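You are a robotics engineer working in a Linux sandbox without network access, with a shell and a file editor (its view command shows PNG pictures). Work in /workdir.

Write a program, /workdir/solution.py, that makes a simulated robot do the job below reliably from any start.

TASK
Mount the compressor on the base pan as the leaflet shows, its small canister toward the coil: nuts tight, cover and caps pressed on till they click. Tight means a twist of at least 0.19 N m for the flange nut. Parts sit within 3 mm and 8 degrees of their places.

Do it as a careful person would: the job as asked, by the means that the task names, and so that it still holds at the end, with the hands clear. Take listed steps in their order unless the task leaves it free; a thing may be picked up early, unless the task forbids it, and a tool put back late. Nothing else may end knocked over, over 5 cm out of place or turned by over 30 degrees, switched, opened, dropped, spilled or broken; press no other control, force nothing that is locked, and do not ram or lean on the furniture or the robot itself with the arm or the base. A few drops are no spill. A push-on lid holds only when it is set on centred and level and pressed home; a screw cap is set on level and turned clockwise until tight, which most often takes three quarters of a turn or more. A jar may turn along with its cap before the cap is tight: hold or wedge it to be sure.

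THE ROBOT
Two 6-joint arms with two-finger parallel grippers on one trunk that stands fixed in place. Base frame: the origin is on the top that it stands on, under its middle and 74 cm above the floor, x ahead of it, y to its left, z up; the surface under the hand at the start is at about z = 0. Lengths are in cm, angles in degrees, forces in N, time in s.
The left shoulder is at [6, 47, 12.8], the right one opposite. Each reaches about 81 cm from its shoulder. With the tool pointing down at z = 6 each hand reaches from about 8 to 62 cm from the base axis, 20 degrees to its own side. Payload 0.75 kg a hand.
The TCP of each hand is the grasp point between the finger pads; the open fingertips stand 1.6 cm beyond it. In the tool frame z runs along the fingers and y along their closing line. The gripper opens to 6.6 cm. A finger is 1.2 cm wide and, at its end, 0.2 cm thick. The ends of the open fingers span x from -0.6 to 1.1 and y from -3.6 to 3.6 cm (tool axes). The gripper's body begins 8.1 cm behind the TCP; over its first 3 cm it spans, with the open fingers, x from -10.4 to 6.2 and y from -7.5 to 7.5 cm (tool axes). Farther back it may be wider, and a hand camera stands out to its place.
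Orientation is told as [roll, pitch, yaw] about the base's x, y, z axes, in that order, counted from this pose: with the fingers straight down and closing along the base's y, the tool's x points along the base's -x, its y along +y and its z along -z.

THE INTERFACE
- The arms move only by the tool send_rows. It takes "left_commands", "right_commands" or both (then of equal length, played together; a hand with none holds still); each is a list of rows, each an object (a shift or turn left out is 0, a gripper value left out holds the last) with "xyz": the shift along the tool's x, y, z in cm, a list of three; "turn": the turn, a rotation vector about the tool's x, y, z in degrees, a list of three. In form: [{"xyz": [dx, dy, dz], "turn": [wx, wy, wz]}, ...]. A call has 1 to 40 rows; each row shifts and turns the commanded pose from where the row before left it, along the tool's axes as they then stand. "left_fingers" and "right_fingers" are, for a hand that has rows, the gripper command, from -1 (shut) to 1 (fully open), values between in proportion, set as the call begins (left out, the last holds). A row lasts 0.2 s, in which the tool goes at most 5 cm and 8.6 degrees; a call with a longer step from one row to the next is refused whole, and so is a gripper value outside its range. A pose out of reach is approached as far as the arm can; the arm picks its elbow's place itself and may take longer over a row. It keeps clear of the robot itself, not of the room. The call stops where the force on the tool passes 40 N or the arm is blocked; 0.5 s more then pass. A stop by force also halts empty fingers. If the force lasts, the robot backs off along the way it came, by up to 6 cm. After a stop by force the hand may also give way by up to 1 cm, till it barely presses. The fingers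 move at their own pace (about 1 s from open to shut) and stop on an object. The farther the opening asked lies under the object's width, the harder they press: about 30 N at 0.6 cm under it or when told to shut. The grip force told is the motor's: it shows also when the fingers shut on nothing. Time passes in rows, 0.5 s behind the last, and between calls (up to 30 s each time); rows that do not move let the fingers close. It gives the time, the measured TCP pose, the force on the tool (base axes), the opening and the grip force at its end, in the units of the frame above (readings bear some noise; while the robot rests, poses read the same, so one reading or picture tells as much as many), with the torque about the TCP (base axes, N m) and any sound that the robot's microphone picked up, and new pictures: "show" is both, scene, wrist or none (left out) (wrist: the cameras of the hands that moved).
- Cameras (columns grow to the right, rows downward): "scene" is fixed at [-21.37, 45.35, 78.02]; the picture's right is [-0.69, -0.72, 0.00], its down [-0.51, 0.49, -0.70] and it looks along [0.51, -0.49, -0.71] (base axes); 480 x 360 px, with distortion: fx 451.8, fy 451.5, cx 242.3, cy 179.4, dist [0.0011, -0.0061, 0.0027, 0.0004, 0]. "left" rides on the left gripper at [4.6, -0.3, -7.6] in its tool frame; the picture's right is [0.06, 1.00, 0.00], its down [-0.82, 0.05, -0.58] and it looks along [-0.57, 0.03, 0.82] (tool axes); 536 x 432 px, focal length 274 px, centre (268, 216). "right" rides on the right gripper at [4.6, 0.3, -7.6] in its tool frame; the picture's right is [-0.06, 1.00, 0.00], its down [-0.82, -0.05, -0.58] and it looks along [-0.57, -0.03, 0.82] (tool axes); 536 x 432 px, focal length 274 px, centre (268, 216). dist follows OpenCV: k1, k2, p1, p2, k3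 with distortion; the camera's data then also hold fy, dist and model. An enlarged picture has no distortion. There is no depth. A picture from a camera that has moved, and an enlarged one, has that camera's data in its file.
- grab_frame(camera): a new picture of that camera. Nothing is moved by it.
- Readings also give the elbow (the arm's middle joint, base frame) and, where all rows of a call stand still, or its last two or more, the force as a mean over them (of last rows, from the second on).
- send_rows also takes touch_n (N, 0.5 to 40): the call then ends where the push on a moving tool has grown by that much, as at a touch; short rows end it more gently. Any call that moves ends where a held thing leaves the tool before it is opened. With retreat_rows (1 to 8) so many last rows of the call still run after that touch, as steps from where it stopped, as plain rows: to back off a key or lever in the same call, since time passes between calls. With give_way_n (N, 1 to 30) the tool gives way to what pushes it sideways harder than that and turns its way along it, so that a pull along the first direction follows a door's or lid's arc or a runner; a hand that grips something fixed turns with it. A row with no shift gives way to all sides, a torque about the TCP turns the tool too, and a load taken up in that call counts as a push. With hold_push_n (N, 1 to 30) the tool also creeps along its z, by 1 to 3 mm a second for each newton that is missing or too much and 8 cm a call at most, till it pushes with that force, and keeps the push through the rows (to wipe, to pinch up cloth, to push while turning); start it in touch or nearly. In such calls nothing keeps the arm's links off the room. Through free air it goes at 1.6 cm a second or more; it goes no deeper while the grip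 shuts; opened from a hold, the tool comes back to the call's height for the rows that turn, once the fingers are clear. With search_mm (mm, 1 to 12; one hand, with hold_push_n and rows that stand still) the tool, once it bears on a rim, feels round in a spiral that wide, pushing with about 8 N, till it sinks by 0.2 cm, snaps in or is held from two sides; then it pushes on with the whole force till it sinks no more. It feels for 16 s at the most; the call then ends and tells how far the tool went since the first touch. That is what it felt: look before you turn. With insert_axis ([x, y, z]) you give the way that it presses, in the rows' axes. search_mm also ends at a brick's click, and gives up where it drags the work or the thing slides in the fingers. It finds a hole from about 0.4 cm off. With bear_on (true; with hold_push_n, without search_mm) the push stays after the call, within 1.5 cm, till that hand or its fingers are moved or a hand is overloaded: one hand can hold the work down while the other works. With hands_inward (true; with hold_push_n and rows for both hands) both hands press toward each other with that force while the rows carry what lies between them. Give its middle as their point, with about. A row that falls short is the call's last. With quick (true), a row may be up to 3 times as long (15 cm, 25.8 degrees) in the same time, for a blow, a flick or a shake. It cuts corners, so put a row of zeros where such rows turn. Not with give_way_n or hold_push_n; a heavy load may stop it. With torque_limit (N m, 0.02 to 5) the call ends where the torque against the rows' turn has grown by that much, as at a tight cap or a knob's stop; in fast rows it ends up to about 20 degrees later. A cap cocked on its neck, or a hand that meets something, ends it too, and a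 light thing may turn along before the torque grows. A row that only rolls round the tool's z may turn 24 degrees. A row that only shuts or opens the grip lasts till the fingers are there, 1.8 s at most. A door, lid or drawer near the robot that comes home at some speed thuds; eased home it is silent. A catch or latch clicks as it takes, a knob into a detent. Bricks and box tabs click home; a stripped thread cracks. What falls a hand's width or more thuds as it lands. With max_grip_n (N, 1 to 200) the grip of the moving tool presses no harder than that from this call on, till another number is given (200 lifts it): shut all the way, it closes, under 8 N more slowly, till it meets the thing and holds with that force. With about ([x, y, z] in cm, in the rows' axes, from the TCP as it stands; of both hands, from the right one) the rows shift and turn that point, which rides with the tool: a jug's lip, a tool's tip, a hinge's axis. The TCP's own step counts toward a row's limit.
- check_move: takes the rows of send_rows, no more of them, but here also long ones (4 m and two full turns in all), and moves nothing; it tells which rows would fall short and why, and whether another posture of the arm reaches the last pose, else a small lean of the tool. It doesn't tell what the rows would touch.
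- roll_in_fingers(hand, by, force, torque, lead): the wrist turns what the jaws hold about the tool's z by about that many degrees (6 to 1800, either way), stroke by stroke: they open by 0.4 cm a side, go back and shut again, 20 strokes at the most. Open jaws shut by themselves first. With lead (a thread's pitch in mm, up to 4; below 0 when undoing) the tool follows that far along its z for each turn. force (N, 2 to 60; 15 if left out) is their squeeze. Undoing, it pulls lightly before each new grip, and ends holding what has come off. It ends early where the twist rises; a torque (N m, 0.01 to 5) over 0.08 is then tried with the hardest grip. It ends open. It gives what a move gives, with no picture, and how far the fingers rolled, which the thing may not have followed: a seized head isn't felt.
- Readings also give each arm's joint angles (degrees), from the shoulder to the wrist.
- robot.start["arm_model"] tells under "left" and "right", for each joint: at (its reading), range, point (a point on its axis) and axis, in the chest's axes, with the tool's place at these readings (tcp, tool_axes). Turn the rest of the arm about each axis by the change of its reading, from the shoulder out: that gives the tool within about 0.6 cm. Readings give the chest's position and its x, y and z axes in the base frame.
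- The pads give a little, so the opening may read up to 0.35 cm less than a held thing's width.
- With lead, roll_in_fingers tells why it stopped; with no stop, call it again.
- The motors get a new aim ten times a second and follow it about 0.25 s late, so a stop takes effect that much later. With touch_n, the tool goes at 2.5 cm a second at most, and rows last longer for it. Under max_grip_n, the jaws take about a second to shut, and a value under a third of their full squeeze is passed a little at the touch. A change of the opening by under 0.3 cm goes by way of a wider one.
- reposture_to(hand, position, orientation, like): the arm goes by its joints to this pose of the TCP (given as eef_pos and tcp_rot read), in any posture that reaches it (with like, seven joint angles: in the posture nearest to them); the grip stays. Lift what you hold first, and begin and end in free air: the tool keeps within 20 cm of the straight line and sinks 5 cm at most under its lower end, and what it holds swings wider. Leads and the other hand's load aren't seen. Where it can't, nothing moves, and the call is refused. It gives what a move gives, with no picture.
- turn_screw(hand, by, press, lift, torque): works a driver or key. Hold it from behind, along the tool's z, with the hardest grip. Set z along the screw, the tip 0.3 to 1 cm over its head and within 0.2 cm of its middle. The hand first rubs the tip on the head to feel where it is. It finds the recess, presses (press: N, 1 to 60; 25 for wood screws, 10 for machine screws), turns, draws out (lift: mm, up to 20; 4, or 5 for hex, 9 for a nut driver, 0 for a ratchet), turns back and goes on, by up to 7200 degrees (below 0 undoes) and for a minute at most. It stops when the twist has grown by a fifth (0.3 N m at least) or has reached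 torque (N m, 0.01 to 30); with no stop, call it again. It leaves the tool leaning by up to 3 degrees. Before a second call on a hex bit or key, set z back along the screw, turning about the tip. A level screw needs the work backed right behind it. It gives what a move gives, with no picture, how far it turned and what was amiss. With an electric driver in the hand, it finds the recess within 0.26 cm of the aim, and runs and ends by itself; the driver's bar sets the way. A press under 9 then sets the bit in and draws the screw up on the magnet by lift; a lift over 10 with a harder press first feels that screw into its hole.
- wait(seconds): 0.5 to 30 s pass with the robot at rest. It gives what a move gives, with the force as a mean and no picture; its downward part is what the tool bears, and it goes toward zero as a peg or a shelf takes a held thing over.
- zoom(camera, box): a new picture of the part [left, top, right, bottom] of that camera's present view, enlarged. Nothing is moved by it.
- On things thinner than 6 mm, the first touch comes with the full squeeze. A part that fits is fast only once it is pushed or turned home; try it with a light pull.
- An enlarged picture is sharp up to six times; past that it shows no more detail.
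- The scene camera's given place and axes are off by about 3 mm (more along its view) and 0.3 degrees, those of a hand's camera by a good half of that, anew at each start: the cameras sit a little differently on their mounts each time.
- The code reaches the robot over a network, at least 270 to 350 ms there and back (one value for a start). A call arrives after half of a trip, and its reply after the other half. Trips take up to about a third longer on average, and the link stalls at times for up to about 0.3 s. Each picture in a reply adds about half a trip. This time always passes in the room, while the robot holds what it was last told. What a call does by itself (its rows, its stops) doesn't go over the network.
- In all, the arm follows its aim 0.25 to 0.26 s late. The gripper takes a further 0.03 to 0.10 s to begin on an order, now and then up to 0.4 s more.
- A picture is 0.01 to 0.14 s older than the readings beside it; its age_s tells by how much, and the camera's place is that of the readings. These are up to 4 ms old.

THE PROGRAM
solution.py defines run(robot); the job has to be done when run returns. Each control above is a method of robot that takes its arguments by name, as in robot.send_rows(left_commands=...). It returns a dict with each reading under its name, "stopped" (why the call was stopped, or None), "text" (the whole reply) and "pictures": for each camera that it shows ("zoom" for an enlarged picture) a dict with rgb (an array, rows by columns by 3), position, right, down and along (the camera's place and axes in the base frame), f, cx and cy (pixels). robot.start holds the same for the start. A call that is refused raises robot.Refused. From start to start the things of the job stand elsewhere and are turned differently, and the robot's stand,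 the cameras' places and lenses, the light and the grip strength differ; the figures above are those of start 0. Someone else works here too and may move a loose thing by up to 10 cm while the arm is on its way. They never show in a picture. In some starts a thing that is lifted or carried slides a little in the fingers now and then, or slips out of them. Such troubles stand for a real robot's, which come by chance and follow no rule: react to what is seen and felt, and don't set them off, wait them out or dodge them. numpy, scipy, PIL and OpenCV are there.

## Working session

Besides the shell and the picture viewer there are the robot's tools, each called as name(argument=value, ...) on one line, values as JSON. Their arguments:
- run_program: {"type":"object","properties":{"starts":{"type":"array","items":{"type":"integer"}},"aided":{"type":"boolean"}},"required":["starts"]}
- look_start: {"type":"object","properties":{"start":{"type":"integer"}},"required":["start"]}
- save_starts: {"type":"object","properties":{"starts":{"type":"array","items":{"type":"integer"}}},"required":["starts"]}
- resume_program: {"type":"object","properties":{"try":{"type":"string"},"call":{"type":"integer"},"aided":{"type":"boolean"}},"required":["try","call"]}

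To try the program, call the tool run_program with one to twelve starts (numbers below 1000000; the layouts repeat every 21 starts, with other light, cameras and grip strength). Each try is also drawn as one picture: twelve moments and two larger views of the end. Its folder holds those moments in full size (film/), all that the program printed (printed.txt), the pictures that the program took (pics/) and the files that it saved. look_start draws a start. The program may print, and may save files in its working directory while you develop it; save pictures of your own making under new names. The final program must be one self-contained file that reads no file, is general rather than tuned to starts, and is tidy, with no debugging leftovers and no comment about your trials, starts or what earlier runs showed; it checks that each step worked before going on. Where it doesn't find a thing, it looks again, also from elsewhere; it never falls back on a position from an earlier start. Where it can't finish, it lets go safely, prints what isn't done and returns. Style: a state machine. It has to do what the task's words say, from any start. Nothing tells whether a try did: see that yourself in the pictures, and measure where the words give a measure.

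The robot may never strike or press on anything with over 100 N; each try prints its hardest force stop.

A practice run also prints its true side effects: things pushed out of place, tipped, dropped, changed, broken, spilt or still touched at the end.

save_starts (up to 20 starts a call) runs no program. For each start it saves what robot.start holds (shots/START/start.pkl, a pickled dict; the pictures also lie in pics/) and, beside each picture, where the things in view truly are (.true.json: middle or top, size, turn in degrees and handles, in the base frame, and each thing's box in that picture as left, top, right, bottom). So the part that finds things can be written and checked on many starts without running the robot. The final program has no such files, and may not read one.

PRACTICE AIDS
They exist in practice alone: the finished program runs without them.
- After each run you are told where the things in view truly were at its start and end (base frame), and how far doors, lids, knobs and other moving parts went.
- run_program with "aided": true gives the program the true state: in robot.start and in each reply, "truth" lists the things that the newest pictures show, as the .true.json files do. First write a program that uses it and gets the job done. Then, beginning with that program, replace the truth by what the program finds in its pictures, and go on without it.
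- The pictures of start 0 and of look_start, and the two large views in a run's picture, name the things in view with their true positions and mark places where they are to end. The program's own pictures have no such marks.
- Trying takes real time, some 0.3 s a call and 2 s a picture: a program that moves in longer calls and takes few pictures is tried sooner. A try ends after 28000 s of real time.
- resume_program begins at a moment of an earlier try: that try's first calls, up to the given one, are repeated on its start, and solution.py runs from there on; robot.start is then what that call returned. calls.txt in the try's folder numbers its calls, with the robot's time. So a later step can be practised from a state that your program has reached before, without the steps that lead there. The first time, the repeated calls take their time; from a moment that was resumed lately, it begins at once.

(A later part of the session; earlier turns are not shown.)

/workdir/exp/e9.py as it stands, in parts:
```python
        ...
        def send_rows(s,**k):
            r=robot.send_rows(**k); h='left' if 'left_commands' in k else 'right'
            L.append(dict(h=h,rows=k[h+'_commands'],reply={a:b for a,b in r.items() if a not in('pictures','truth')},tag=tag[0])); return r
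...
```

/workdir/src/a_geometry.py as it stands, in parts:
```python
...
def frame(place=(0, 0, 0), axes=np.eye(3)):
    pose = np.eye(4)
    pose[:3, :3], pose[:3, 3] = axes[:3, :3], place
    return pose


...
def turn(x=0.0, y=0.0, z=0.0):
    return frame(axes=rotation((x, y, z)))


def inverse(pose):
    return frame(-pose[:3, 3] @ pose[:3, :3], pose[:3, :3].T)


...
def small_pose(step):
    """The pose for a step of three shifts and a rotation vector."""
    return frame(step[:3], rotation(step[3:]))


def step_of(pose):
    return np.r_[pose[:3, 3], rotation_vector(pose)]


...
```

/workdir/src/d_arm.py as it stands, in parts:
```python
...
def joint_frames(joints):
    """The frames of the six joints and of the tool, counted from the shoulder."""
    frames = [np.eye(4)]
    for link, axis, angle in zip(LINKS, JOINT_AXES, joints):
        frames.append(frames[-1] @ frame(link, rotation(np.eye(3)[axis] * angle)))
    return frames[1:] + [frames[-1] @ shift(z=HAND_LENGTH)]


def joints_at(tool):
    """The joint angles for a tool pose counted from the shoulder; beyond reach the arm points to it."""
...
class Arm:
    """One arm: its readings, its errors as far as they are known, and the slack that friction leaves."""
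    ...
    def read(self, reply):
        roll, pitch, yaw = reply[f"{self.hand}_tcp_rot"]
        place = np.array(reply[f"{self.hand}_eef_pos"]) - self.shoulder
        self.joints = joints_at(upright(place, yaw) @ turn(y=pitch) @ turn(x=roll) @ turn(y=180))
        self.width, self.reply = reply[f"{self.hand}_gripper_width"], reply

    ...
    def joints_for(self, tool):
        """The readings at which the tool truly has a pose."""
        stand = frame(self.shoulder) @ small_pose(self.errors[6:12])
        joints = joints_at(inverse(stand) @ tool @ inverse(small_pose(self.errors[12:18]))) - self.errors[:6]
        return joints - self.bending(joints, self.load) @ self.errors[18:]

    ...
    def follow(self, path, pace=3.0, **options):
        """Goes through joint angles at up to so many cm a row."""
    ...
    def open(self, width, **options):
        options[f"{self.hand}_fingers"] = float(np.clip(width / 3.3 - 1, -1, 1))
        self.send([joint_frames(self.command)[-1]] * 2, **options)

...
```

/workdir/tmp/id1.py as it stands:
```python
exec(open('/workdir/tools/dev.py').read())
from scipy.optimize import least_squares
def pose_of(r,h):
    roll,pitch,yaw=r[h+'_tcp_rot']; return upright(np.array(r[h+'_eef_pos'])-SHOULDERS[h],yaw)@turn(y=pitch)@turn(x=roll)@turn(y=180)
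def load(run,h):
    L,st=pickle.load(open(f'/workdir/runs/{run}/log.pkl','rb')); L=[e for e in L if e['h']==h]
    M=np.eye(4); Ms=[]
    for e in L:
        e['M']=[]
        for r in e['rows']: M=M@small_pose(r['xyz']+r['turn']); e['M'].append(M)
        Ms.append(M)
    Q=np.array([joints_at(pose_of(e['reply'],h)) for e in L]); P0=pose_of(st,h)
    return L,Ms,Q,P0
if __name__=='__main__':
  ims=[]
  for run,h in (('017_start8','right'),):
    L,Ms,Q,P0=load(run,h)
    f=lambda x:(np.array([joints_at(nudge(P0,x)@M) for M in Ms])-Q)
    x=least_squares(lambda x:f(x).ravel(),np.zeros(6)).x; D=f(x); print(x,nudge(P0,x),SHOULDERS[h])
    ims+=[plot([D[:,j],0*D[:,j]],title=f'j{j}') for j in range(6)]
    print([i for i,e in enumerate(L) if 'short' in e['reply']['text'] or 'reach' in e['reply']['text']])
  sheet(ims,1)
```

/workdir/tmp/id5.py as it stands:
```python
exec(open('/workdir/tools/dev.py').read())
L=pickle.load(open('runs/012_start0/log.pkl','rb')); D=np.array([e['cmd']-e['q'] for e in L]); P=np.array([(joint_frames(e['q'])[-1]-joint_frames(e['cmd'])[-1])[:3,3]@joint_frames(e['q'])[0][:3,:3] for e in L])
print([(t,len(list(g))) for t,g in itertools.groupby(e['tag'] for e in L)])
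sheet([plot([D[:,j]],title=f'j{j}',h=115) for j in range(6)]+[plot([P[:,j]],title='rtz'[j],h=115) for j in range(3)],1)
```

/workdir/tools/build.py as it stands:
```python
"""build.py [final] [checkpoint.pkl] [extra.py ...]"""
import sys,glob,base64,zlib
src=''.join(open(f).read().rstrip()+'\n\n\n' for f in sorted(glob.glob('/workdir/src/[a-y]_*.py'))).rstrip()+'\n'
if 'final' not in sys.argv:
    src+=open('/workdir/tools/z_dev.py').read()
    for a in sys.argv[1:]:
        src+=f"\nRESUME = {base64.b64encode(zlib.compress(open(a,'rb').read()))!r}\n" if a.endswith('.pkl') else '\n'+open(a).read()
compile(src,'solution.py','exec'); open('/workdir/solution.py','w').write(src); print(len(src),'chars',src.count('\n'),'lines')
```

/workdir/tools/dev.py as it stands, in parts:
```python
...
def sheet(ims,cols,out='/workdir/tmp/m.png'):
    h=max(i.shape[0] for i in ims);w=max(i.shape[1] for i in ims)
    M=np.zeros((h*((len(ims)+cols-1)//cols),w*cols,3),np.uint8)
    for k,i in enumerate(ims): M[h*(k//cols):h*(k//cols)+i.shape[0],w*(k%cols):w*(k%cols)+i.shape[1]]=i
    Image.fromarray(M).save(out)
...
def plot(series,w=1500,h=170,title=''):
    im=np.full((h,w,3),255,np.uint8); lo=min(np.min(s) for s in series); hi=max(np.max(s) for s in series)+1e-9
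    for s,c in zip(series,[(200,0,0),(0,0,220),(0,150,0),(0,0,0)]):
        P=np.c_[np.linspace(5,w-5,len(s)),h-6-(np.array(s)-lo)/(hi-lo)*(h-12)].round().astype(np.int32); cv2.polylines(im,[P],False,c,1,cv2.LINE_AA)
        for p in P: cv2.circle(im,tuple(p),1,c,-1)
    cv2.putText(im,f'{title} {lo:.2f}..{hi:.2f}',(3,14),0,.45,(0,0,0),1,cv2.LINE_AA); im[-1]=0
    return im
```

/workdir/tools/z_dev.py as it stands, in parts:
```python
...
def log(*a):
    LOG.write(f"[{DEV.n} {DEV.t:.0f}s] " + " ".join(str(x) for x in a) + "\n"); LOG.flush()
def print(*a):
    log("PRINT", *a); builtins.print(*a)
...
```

```bash
cd /workdir && cat tools/dev.py; for r in 010_start0 011_start0 012_start0 012_start1 015_start0 016_start0 017_start8; do python3 -c "
import pickle,itertools
L=pickle.load(open('runs/$r/log.pkl','rb'))
print('$r',len(L), L[0].keys() if isinstance(L,list) and isinstance(L[0],dict) else type(L))
try: print([(t,len(list(g))) for t,g in itertools.groupby(e['tag'] for e in L)][:20])
except Exception as e: print(e)
" 2>&1 | tail -2; done; cat exp/e9.py; ls pics | head
```

```text
import sys,glob,pickle
for f in sorted(glob.glob('/workdir/src/[a-y]_*.py')): exec(compile(open(f).read(),f,'exec'))
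np.set_printoptions(suppress=True,precision=3,linewidth=170)
from PIL import Image
def campose(pic):
    U,_,V=np.linalg.svd(np.array([pic['right'],pic['down'],pic['along']]).T)
    return frame(pic['position'],U@V)
def draw(view,items,scale=1,text=None):
    im=np.ascontiguousarray(view.rgb.clip(0,255).astype(np.uint8)); im[view.clear==0]=im[view.clear==0]//2+np.array([0,0,60],np.uint8)
    im=cv2.resize(im,None,fx=scale,fy=scale,interpolation=cv2.INTER_CUBIC)
    for k,(s,p) in enumerate(items):
        for u in view.trace(s,p)[1]:
            x,y=np.floor((u+.5)*scale).astype(int)
            if 0<=x<im.shape[1] and 0<=y<im.shape[0]: im[y:y+2,x:x+2]=[(255,255,0),(255,0,255),(0,255,255)][k%3]
    if text: cv2.putText(im,text,(3,14),0,.45,(255,255,0),1,cv2.LINE_AA)
    return im
def sheet(ims,cols,out='/workdir/tmp/m.png'):
    h=max(i.shape[0] for i in ims);w=max(i.shape[1] for i in ims)
    M=np.zeros((h*((len(ims)+cols-1)//cols),w*cols,3),np.uint8)
    for k,i in enumerate(ims): M[h*(k//cols):h*(k//cols)+i.shape[0],w*(k%cols):w*(k%cols)+i.shape[1]]=i
    Image.fromarray(M).save(out)
def onplane(pic,u,z):
    C=campose(pic); d=C[:3,:3]@np.array([(u[0]-pic['cx'])/pic['f'],(u[1]-pic['cy'])/pic['f'],1]); return C[:3,3]+d*(z-C[2,3])/d[2]
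def plot(series,w=1500,h=170,title=''):
    im=np.full((h,w,3),255,np.uint8); lo=min(np.min(s) for s in series); hi=max(np.max(s) for s in series)+1e-9
    for s,c in zip(series,[(200,0,0),(0,0,220),(0,150,0),(0,0,0)]):
        P=np.c_[np.linspace(5,w-5,len(s)),h-6-(np.array(s)-lo)/(hi-lo)*(h-12)].round().astype(np.int32); cv2.polylines(im,[P],False,c,1,cv2.LINE_AA)
        for p in P: cv2.circle(im,tuple(p),1,c,-1)
    cv2.putText(im,f'{title} {lo:.2f}..{hi:.2f}',(3,14),0,.45,(0,0,0),1,cv2.LINE_AA); im[-1]=0
    return im
010_start0 267 dict_keys(['tag', 'cmd', 'q', 'force', 'text', 't'])
[('go', 1), ('j1', 40), ('j2', 40), ('j4', 40), ('j0', 40), ('j3', 40), ('zero', 6), ('rand', 60)]
011_start0 207 dict_keys(['tag', 'cmd', 'q', 'force', 'text', 't'])
[('go', 1), ('zero', 25), ('tiny', 25), ('rep', 20), ('slow', 20), ('slowshift', 25), ('repshift', 25), ('dither', 25), ('x', 1), ('creep', 40)]
012_start0 224 dict_keys(['h', 'p', 'k', 'it', 'err', 'q', 'slack'])
'tag'
012_start1 224 dict_keys(['h', 'p', 'k', 'it', 'err', 'q', 'slack'])
'tag'
015_start0 2 <class 'tuple'>
list indices must be integers or slices, not str
016_start0 2 <class 'tuple'>
list indices must be integers or slices, not str
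017_start8 2 <class 'tuple'>
list indices must be integers or slices, not str
Arm.glide=_glide
def run(robot):
    rng=np.random.default_rng(0); L=[]
    class R:
        start=robot.start
        def send_rows(s,**k):
            r=robot.send_rows(**k); h='left' if 'left_commands' in k else 'right'
            L.append(dict(h=h,rows=k[h+'_commands'],reply={a:b for a,b in r.items() if a not in('pictures','truth')},tag=tag[0])); return r
    tag=['go']; A={h:Arm(R(),h) for h in HANDS}
    try:
        for a in A.values(): a.follow([a.joints-[0,8,0,0,0,0],home_of(a)])
        for h,a in A.items():
            side=np.sign(a.shoulder[1])
            for r,yaw,lean in ((20,0,0),(35,100,10),(45,-90,20),(50,0,0),(54,170,10),(57,110,20),(48,100,30)):
                b=np.radians(-65*side); T=frame(a.shoulder*(1,1,0)+(r*np.cos(b),r*np.sin(b),19 if r<40 else 12))@turn(z=yaw*side)@turn(y=180+lean)
                tag[0]='go'; a.follow([a.joints-[0,8,0,0,0,0],np.clip(a.joints_for(T),*JOINT_RANGE)-[0,8,0,0,0,0],np.clip(a.joints_for(T),*JOINT_RANGE)])
                for k in range(14):
                    tag[0]='glide'; a.glide(T[:3,3]+rng.normal(0,(.5 if k<7 else .15),3)-a.tool[:3,3])
                for k in range(5):
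                    tag[0]='down'; a.glide(np.array([0,0,-.25]),pace=.2)
                tag[0]='zero'; a.open(6.6); a.open(6.6)
            tag[0]='go'; a.follow([a.joints-[0,14,0,0,0,0],home_of(a)])
    finally: pickle.dump((L,{a:b for a,b in robot.start.items() if a not in('pictures','truth')}),open('log.pkl','wb'))
```

```bash
cd /workdir && sed -i 's/012_start0/011_start0/' tmp/id5.py && python3 tmp/id5.py
```

```text
[('go', 1), ('zero', 25), ('tiny', 25), ('rep', 20), ('slow', 20), ('slowshift', 25), ('repshift', 25), ('dither', 25), ('x', 1), ('creep', 40)]
```

View /workdir/tmp/m.png

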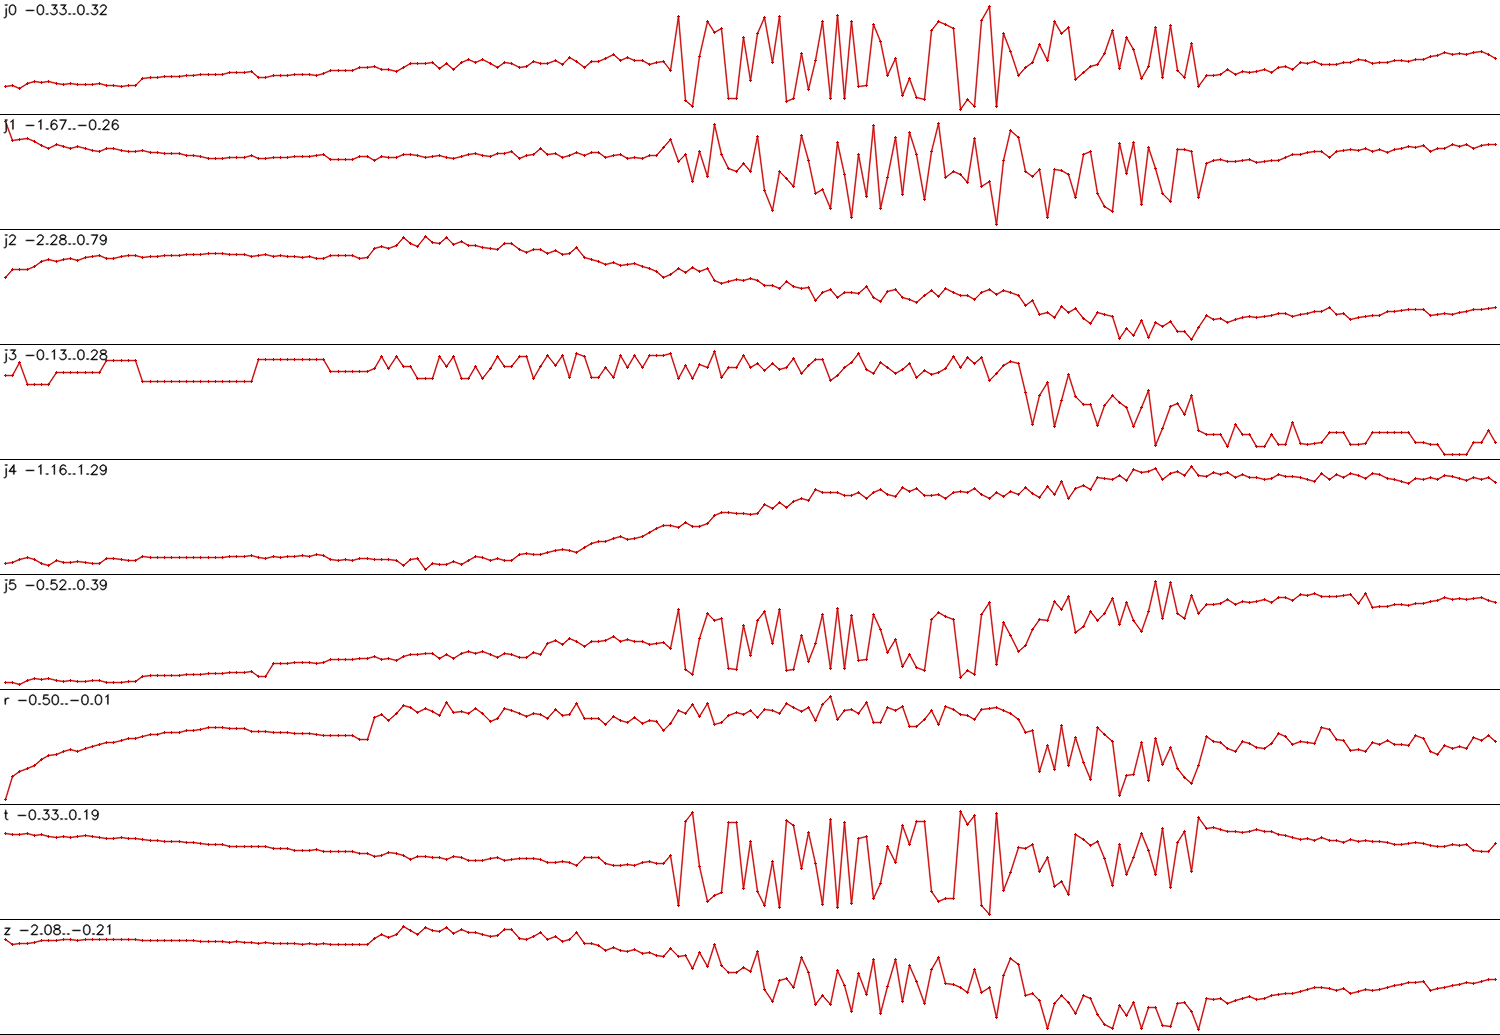

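```bash
cd /workdir && cat exp/e6.py | head -30; head -c 900 runs/010_start0/calls.txt; cat tmp/id4.py; grep -n "glide" runs/018_start8/moves.txt | sed -n 5,22p | cut -c1-200
```

```text
import pickle
def run(robot):
    rng=np.random.default_rng(0); log=[]
    try:
        h='left'; a=Arm(robot,h); C=[frame(joint_frames(a.joints)[-1][:3,3])@turn(y=180)]
        def go(q,n,tag,**k):
            P=[C[0]]+[joint_frames(x)[-1] for x in np.linspace(joints_at(C[0]),q,n+1)[1:]]
            a.send([row_between(*p) for p in zip(P,P[1:])],**k); C[0]=P[-1]
            log.append(dict(tag=tag,cmd=q,q=a.joints,force=a.reply[h+'_force'],text=a.reply['text'],t=a.reply['time_s']))
        q=joints_at(frame(np.array([29,5,16])-a.shoulder)@turn(y=180)); go(q,12,'go')
        for j,st in [(1,.2),(2,.15),(4,.1),(0,.1),(3,.1)]:
            for s in [1]*10+[-1]*20+[1]*10:
                q=q+np.eye(6)[j]*st*s; go(q,1,f'j{j}')
        for k in range(6): go(q,3,'zero')
        for k in range(60): go(q+rng.normal(0,1,6)*[.4,.8,.8,.4,.6,.5],4,'rand')
    finally: pickle.dump(log,open('log.pkl','wb'))
1 3.1 s send_rows
2 4.2 s send_rows
3 5.3 s send_rows
4 6.3 s send_rows
5 7.4 s send_rows
6 8.4 s send_rows
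7 9.5 s send_rows
8 10.5 s send_rows
9 11.6 s send_rows
10 12.7 s send_rows
11 13.8 s send_rows
12 14.8 s send_rows
13 15.9 s send_rows
14 16.9 s send_rows
15 18.0 s send_rows
16 19.0 s send_rows
17 20.2 s send_rows
18 21.2 s send_rows
19 22.3 s send_rows
20 23.4 s send_rows
21 24.5 s send_rows
22 25.5 s send_rows
23 26.6 s send_rows
24 27.7 s send_rows
25 28.7 s send_rows
26 29.8 s send_rows
27 31.0 s send_rows
28 32.1 s send_rows
29 33.2 s send_rows
30 34.4 s send_rows
31 35.4 s send_rows
32 36.5 s send_rows
33 37.5 s send_rows
34 38.6 s send_rows
35 39.7 s send_rows
36 40.7 s send_rows
37 41.8 s send_rows
38 42.9 s send_rows
39 44.0 s send_rows
40 45.0 s send_rows
41 46.1 s send_rows
42 47.2 s send_rows
43 48.2 s send_rows
44 49.3 s send_rows
45 50.4 s send_rows
46 51.5 s send_rexec(open('/workdir/tmp/id1.py').read().split("if __name__")[0])
DS=[(run,h)+load(run,h) for run in('017_start8','017_start4') for h in HANDS]
def levers(q):
    F=joint_frames(q); return np.diff([(f_[:3,3]@F[0][:3,0]) for f_ in (F[1],F[2],F[3],F[-1])])/30
def bias(q):
    l=levers(q); return -np.array([0,l@(.85,.71,.33),l@(0,.47,.07),0,l[2]*.57,0])
S=[]
for run,h,L,Ms,Q,P0 in DS:
    s=np.zeros(6); rec=[]
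    for i in range(1,len(L)):
        q=Q[i-1]; c=q+bias(q)+s; C=joint_frames(c)[-1]@inverse(Ms[i-1])
        path=np.array([joints_at(C@M) for M in L[i]['M']])-c; path-=np.linspace(0,1,len(path)+1)[1:,None]*(bias(Q[i])-bias(q))
        Jv=np.array([(joint_frames(Q[i]+e*1e-3)[-1]-joint_frames(Q[i])[-1])@(.25,0,1.2,1) for e in np.eye(6)]).T[:3]/1e-3
        rad=joint_frames(Q[i])[0][:3,:3]
        rec.append((L[i]['tag'],path,Q[i]-q,levers(Q[i]),rad.T@Jv,Q[i])); p=play_at(q); s=np.clip(s+Q[i]-q,-p,p)
    S.append(rec)
def sim(x,recs=S,full=False):
    E=[]
    for rec in recs:
        s=np.zeros(6)
        for tag,path,dq,l,Jv,q in rec:
            p=np.array([x[0],x[1]+l@(.85,.71,.33)*x[6],x[2],x[3],x[4],x[5]]); m=np.zeros(6)
            for c in path: m=np.clip(m,s+c-p,s+c+p)
            if tag=='go': s=s+c-m; e=Jv@(m-dq); E.append(e if full else 0*e); continue
            m=m+(s+c-m)*x[7:13]
            E.append(Jv@(m-dq)); s=np.clip(s+c-dq,-p,p)
            w=x[13]*np.clip((np.abs(dq)-.08)/.15,0,1); s=s*(1-w)+w*np.sign(dq)*p*(1-x[7:13])
    return np.array(E)
if __name__=='__main__':
  tags=np.array([r[0] for rec in S for r in rec]); el=np.array([r[5][2] for rec in S for r in rec])
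  def rep(x):
    E=sim(x,full=True); print(x); print({t:np.sqrt((E[tags==t]**2).mean(0)) for t in('go','glide','down','zero')},'far',np.sqrt((E[(tags=='glide')&(el<60)]**2).mean(0)))
  x0=np.r_[.33,.05,.52,.1,.16,.32,.62,np.zeros(6),0.]; rep(x0)
  x=least_squares(lambda x:sim(x).ravel(),x0+.01,loss='soft_l1',f_scale=.05).x; rep(x)
  for rec in S: print(least_squares(lambda y:sim(np.r_[y[:3],x[3],y[3],x[5:]],[rec]).ravel(),x[[0,1,2,4]],loss='soft_l1',f_scale=.05).x)
  y=least_squares(lambda y:sim(np.r_[y,np.zeros(7)]).ravel(),x0[:7],loss='soft_l1',f_scale=.05).x; rep(np.r_[y,np.zeros(7)])
35:      glide [ 2.33  1.67 -0.28] went [ 2.56  1.53 -0.24  0.01 -0.23  0.58] lead [-0.26  0.97 -0.86 -0.04  0.41 -0.08]
37:      glide [-0.24  0.13 -0.04] went [-0.11  0.15 -0.1  -0.    0.01  0.  ] lead [ 0.22  0.8  -0.67 -0.12  0.45  0.42]
39:      glide [-0.13 -0.02  0.06] went [-0.18 -0.18  0.05 -0.73  0.34  0.05] lead [ 0.25 -0.   -0.53 -0.14  0.32  0.49]
41:      glide [0.06 0.19 0.01] went [ 0.05  0.24  0.12  0.53 -0.23 -0.06] lead [ 0.21  0.96 -0.66 -0.15  0.07  0.45]
43:      glide [ 0.   -0.07 -0.71] went [ 0.11 -0.05 -0.59  0.34 -0.13 -0.  ] lead [-0.31  0.16  0.32 -0.08  0.18 -0.07]
45:      glide [-0.11 -0.03 -0.13] went [-0.16 -0.06 -0.28 -0.2   0.11 -0.02] lead [ 0.21  0.18  0.03 -0.18  0.3   0.44]
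47:      glide [0.05 0.03 0.16] went [-0.    0.02  0.09  0.    0.    0.  ] lead [-0.07  1.   -1.01 -0.13  0.47  0.12]
49:      glide [0.05 0.01 0.07] went [ 0.1   0.07  0.15  0.06 -0.09  0.11] lead [-0.38  0.89 -0.66 -0.04  0.28 -0.08]
51:      glide [-0.05 -0.06 -0.08] went [ 0.02 -0.09 -0.09 -0.14  0.02 -0.02] lead [-0.13  0.01  0.09 -0.04  0.31  0.15]
53:      glide [-0.07  0.03  0.01] went [-0.19 -0.09 -0.   -0.4   0.21 -0.02] lead [ 0.19  0.44 -0.84 -0.12  0.41  0.44]
55:      glide [0.13 0.14 0.02] went [ 0.28  0.22  0.22  0.4  -0.21  0.04] lead [-0.26  0.9  -0.46 -0.04 -0.04  0.07]
57:      glide [-0.16 -0.09 -0.2 ] went [-0.01 -0.   -0.01  0.14 -0.02 -0.09] lead [ 0.35  0.11  0.25 -0.15  0.26  0.59]
59:      glide [-0.15 -0.1  -0.3 ] went [-0.23  0.13 -0.12  0.08  0.07  0.01] lead [ 0.17 -0.11  1.03 -0.13 -0.18  0.23]
61:      glide [ 0.08 -0.15 -0.3 ] went [-0.06 -0.09 -0.2   0.   -0.01  0.19] lead [-0.47 -0.13  0.79 -0.04  0.01 -0.26]
63:      glide [ 0.14 -0.14 -0.3 ] went [ 0.   -0.01  0.    0.4  -0.21  0.12] lead [-0.66  0.18  0.75  0.01  0.16 -0.35]
65:      glide [ 0.13 -0.15 -0.3 ] went [ 0.   -0.01  0.    0.34 -0.13  0.12] lead [-0.83  0.46  0.92 -0.    0.08 -0.37]
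67:      glide [ 0.13 -0.15 -0.3 ] went [ 0.01 -0.    0.    0.2  -0.11  0.11] lead [-1.01  0.65  1.22  0.01 -0.2  -0.38]
```

```bash
cd /workdir && cat > tmp/id6.py <<'E'
exec(open('/workdir/tools/dev.py').read())
L=pickle.load(open('runs/010_start0/log.pkl','rb'))[:207]
C=np.array([e['cmd'] for e in L]); Q=np.array([e['q'] for e in L])
# commands as rounded
P=joint_frames(C[0])[-1]; R=[C[0]]
for a,b in zip(C,C[1:]):
    s=step_of(inverse(joint_frames(a)[-1])@joint_frames(b)[-1]); P=P@small_pose(np.r_[s[:3].round(2),s[3:].round(1)]); R.append(joints_at(P))
R=np.array(R)
sheet([plot([R[:,j]-R[0,j],Q[:,j]-Q[0,j]],title=f'j{j}',h=170) for j in range(6)],1)
E
python3 tmp/id6.py; cat exp/e8.py | head -40; tail -5 runs/015_start0/printed.txt runs/016_start0/printed.txt | cut -c1-300
```

```text
import pickle
OUTLOOKS=[(30,42,10,0),(33,40,170,15),(22,20,-70,5),(16,10,-15,15),(38,14,-150,25)]
def outlook(a,x,y,view,lean,z=30):
    side=np.sign(a.shoulder[1]); p=np.array([x,y*side,z]); out=np.radians(bearing(p-a.shoulder))
    return frame(p)@turn(lean*np.sin(out),-lean*np.cos(out))@turn(z=view*side)@turn(y=180)
def run(robot):
    log=[]; A={h:Arm(robot,h) for h in HANDS}
    try:
        for a in A.values(): a.follow([a.joints-[0,8,0,0,0,0],a.joints_for(outlook(a,28,48,0,0))])
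        for a in A.values():
            for o in OUTLOOKS:
                a.follow([np.clip(a.joints_for(outlook(a,*o)),*JOINT_RANGE)]); r=robot.grab_frame(camera=a.hand)
                log.append(dict(h=a.hand,q=a.joints,r=r,reply=a.reply))
            a.follow([a.joints_for(outlook(a,28,48,0,0))])
    finally: pickle.dump(log,open('log.pkl','wb'))tail: option used in invalid context -- 5
```

View /workdir/tmp/m.png

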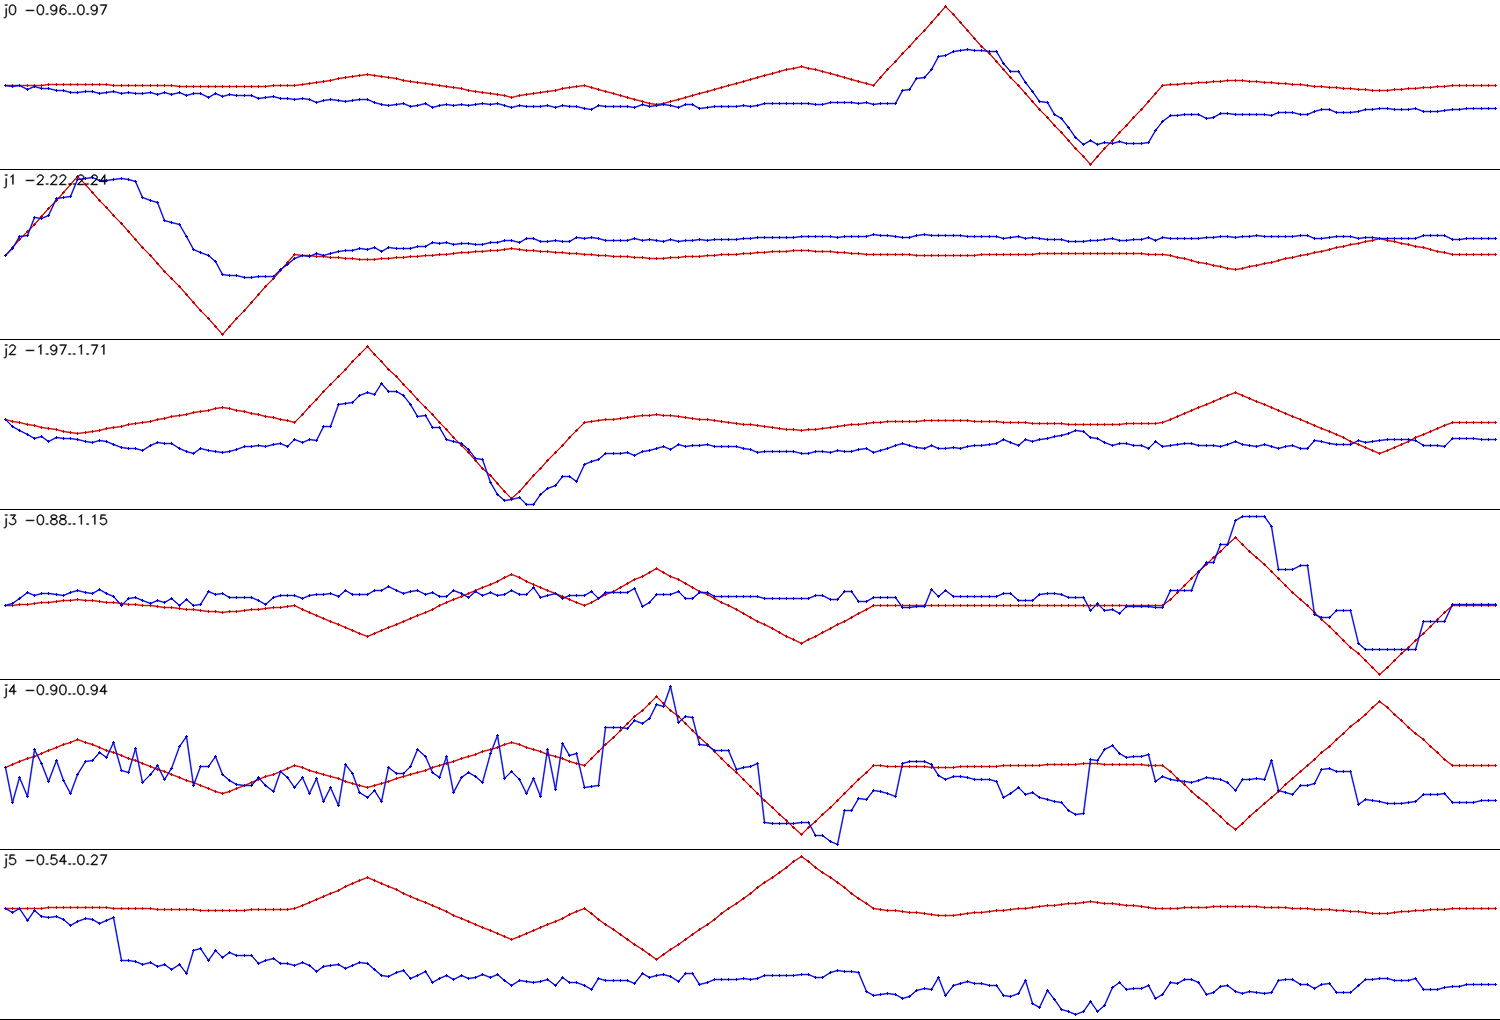

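```bash
cd /workdir && cat > exp/e10.py <<'E'
def run(robot):
    L=[]; h='left'; a=Arm(robot,h)
    def go(rows,tag):
        r=robot.send_rows(left_commands=rows); a.read(r); L.append(dict(tag=tag,rows=rows,q=a.joints,pos=r[h+'_eef_pos'],rot=r[h+'_tcp_rot'],ja=r[h+'_joint angles'],text=r['text']))
    try:
        a.follow([a.joints_for(frame((29,-3,16))@turn(y=180))])
        for wig in (0,1.5):
            W=[{"turn":[0,0,wig]},{"turn":[0,0,-2*wig]},{"turn":[0,0,wig]}] if wig else [{}]*3
            W=[dict({"xyz":[0,0,0]},**w) for w in W]
            for name,row in (('x',(.03,0,0,0,0,0)),('y',(0,.03,0,0,0,0)),('z',(0,0,.05,0,0,0)),('wy',(.035,0,0,0,.1,0)),('wx',(0,-.035,0,.1,0,0))):
                row=np.array(row)
                mk=lambda k:{"xyz":(k*row[:3]).tolist(),"turn":(k*row[3:]).tolist()}
                go([mk(-20)]*2+[mk(10)]*3+W,f'{name}{wig}')
                for k in range(14): go([mk(1)]+W,f'{name}{wig}')
    finally: pickle.dump(L,open('log.pkl','wb'))
E
python3 tools/build.py exp/e10.py
```

```text
75440 chars 1579 lines
```

run_program(starts=[0], aided=true)

```text
start 0: the program ran to its end; ended at 260 s after 151 calls; force stops 0; side effects: none; picture: runs/019_start0/film.png
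truly, at the start (base frame, cm): compressor middle [38.5, 27.5, 6.4], turned 152.0 degrees; rubber grommet middle [27.0, -42.8, 0.8], turned 110.0 degrees; rubber grommet middle [17.5, -2.9, 0.8], turned -34.0 degrees; rubber grommet middle [18.1, -37.2, 0.8], turned -156.0 degrees; overload protector middle [5.7, 9.2, 0.7], turned -12.0 degrees; flange nut middle [31.7, -24.2, 0.5], turned -59.0 degrees; flange nut middle [47.3, -3.6, 0.5], turned -6.0 degrees; terminal cover middle [16.1, 5.2, 1.2], turned 95.0 degrees; red pipe cap middle [22.9, 19.3, 0.8], turned -128.0 degrees; blue pipe cap middle [23.7, 32.9, 0.8], turned 119.0 degrees; nut driver middle [33.0, -39.0, 9.3], turned -90.0 degrees; base pan middle [31.0, 0.0, 3.9], turned -90.0 degrees
truly, at the end (base frame, cm): compressor middle [38.5, 27.5, 6.4], turned 152.0 degrees; rubber grommet middle [27.0, -42.8, 0.8], turned 110.0 degrees; rubber grommet middle [17.5, -2.9, 0.8], turned -34.0 degrees; rubber grommet middle [18.1, -37.2, 0.8], turned -156.0 degrees; overload protector middle [5.7, 9.2, 0.7], turned -12.0 degrees; flange nut middle [31.7, -24.2, 0.5], turned -59.0 degrees; flange nut middle [47.3, -3.6, 0.5], turned -6.0 degrees; terminal cover middle [16.1, 5.2, 1.2], turned 95.0 degrees; red pipe cap middle [22.9, 19.3, 0.8], turned -128.0 degrees; nut driver middle [33.0, -39.0, 9.3], turned -90.0 degrees; base pan middle [31.0, 0.0, 3.9], turned -90.0 degrees; leaflet middle [63.0, -9.7, 13.3], turned -82.0 degrees
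```

```bash
cd /workdir && cat > tmp/id7.py <<'E'
exec(open('/workdir/tools/dev.py').read())
L=pickle.load(open(glob.glob(f'runs/{sys.argv[1]}*/log.pkl')[0],'rb'))
Q=np.array([e['q'] for e in L]); P=joint_frames(Q[0])[-1]; R=[Q[0]]; PC=[P[:3,3]]
for e in L[1:]:
    for r in e['rows']: P=P@small_pose(np.r_[r.get('xyz',[0,0,0]),r.get('turn',[0,0,0])])
    R.append(joints_at(P)); PC.append(P[:3,3])
R=np.array(R); PC=np.array(PC); PM=np.array([joint_frames(q)[-1][:3,3] for q in Q])
sheet([plot([R[:,j]-R[0,j],Q[:,j]-Q[0,j]],title=f'j{j}',h=115) for j in range(5)]+[plot([PC[:,j]-PC[0,j],PM[:,j]-PC[0,j]],title='xyz'[j],h=130) for j in range(3)],1)
print(L[20]['text'])
E
python3 tmp/id7.py 019
```

```text
time_s: 39.8
left_eef_pos: [28.78, -3.84, 14.68]
left_tcp_rot: [1.1, 0.5, 0.0]
left_force: [7.2, -15.3, 1.8]
left_mean force: [6.87, -15.16, 2.5]
left_torque: [0.04, 0.04, -0.02]
left_gripper_width: 6.62
left_grip_force: 0.0
left_joint angles: [65.9, 51.5, 0.0, 23.5, 0.0, 106.3, 65.8]
left_elbow: [17.11, 22.41, 26.85]
right_eef_pos: [39.54, -46.99, 20.24]
right_tcp_rot: [-0.2, 1.1, 0.4]
right_force: [-0.3, -0.4, -0.3]
right_mean force: [-0.34, -0.1, 0.08]
right_torque: [0.01, -0.01, 0.03]
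right_gripper_width: 6.61
right_grip_force: 0.0
right_joint angles: [0.1, -3.6, 0.0, 99.2, -0.2, 85.6, -0.3]
right_elbow: [9.99, -46.82, 42.95]
left joints allow a turn about the tool's z of: [240.0, -110.0]
chest position: [-0.01, 0.02, 12.8]
chest axes: [[1.0, 0.0, 0.0], [0.0, 1.0, 0.0], [0.0, 0.0, 1.0]]
```

View /workdir/tmp/m.png

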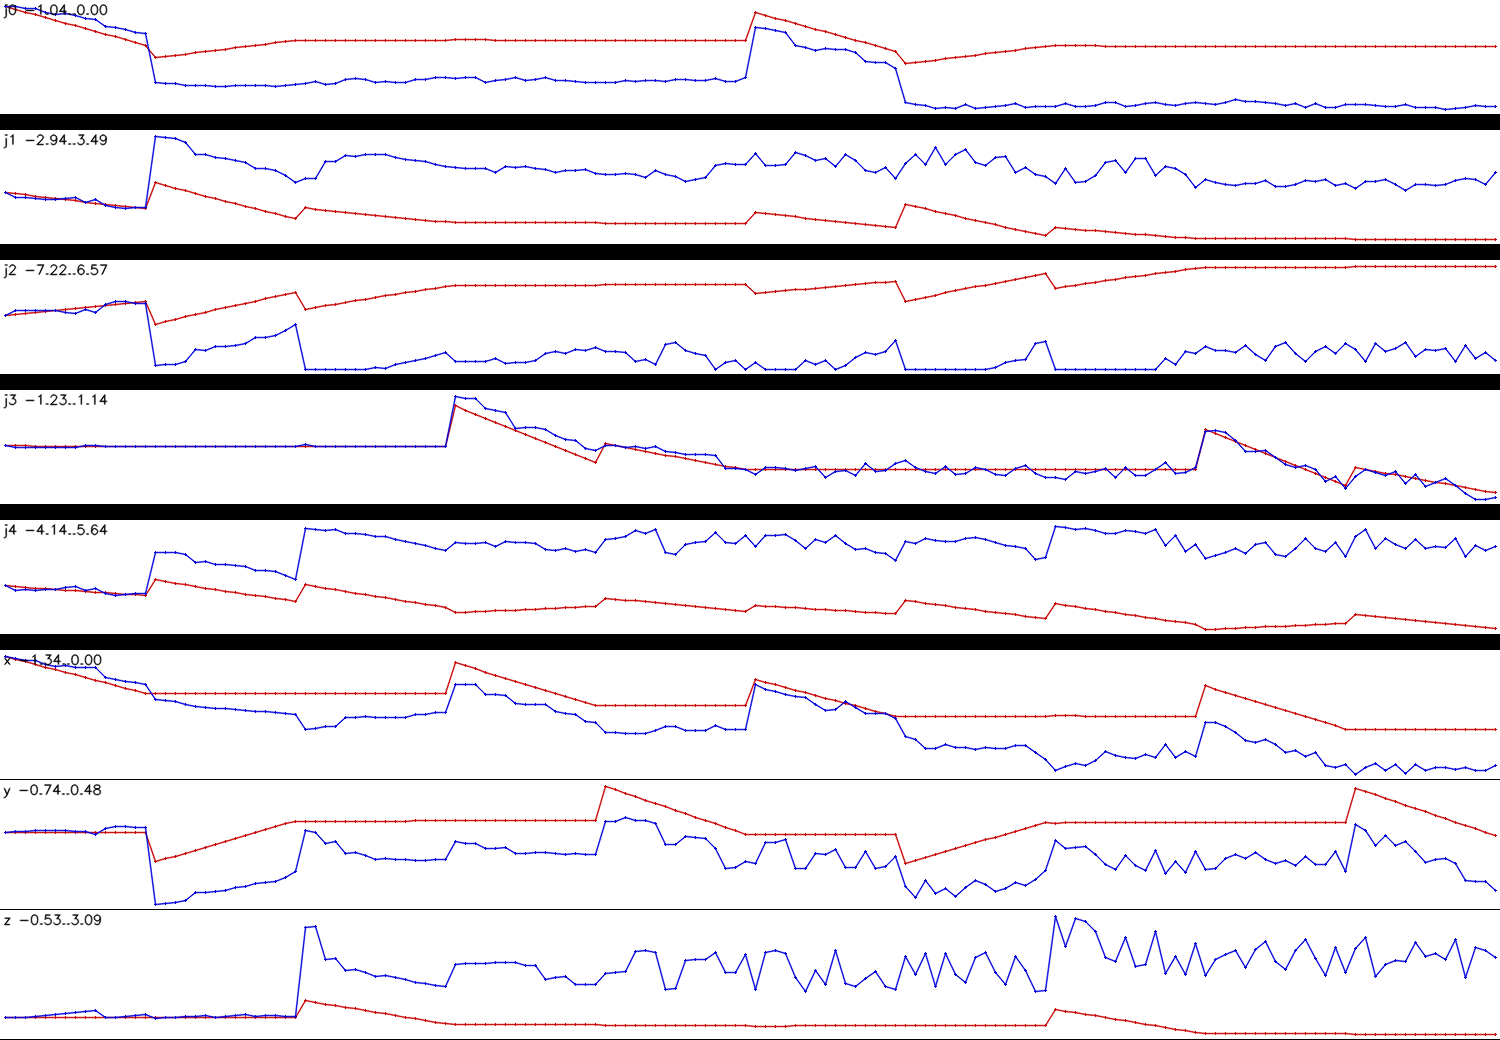

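```bash
cd /workdir && sed -i 's/(29,-3,16)/(27,2,13)/' exp/e10.py && python3 tools/build.py exp/e10.py
```

```text
75439 chars 1579 lines
```

run_program(starts=[0], aided=true)

```text
start 0: the program ran to its end; ended at 263 s after 151 calls; force stops 0; side effects: none; picture: runs/020_start0/film.png
truly, at the start (base frame, cm): compressor middle [38.5, 27.5, 6.4], turned 152.0 degrees; rubber grommet middle [27.0, -42.8, 0.8], turned 110.0 degrees; rubber grommet middle [17.5, -2.9, 0.8], turned -34.0 degrees; rubber grommet middle [18.1, -37.2, 0.8], turned -156.0 degrees; overload protector middle [5.7, 9.2, 0.7], turned -12.0 degrees; flange nut middle [31.7, -24.2, 0.5], turned -59.0 degrees; flange nut middle [47.3, -3.6, 0.5], turned -6.0 degrees; terminal cover middle [16.1, 5.2, 1.2], turned 95.0 degrees; red pipe cap middle [22.9, 19.3, 0.8], turned -128.0 degrees; blue pipe cap middle [23.7, 32.9, 0.8], turned 119.0 degrees; nut driver middle [33.0, -39.0, 9.3], turned -90.0 degrees; base pan middle [31.0, 0.0, 3.9], turned -90.0 degrees
truly, at the end (base frame, cm): compressor middle [38.5, 27.5, 6.4], turned 152.0 degrees; rubber grommet middle [27.0, -42.8, 0.8], turned 110.0 degrees; rubber grommet middle [17.5, -2.9, 0.8], turned -34.0 degrees; rubber grommet middle [18.1, -37.2, 0.8], turned -156.0 degrees; overload protector middle [5.7, 9.2, 0.7], turned -12.0 degrees; flange nut middle [31.7, -24.2, 0.5], turned -59.0 degrees; flange nut middle [47.3, -3.6, 0.5], turned -6.0 degrees; terminal cover middle [16.1, 5.2, 1.2], turned 95.0 degrees; red pipe cap middle [22.9, 19.3, 0.8], turned -128.0 degrees; blue pipe cap middle [23.7, 32.9, 0.8], turned 119.0 degrees; base pan middle [31.0, 0.0, 3.9], turned -90.0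 degrees; nut driver middle [33.0, -39.0, 9.3], turned -90.0 degrees; leaflet middle [63.0, -9.7, 13.3], turned -82.0 degrees
```

```bash
cd /workdir && python3 tmp/id7.py 020 | head -0
```

```text
Exception ignored on flushing sys.stdout:
BrokenPipeError: [Errno 32] Broken pipe
```

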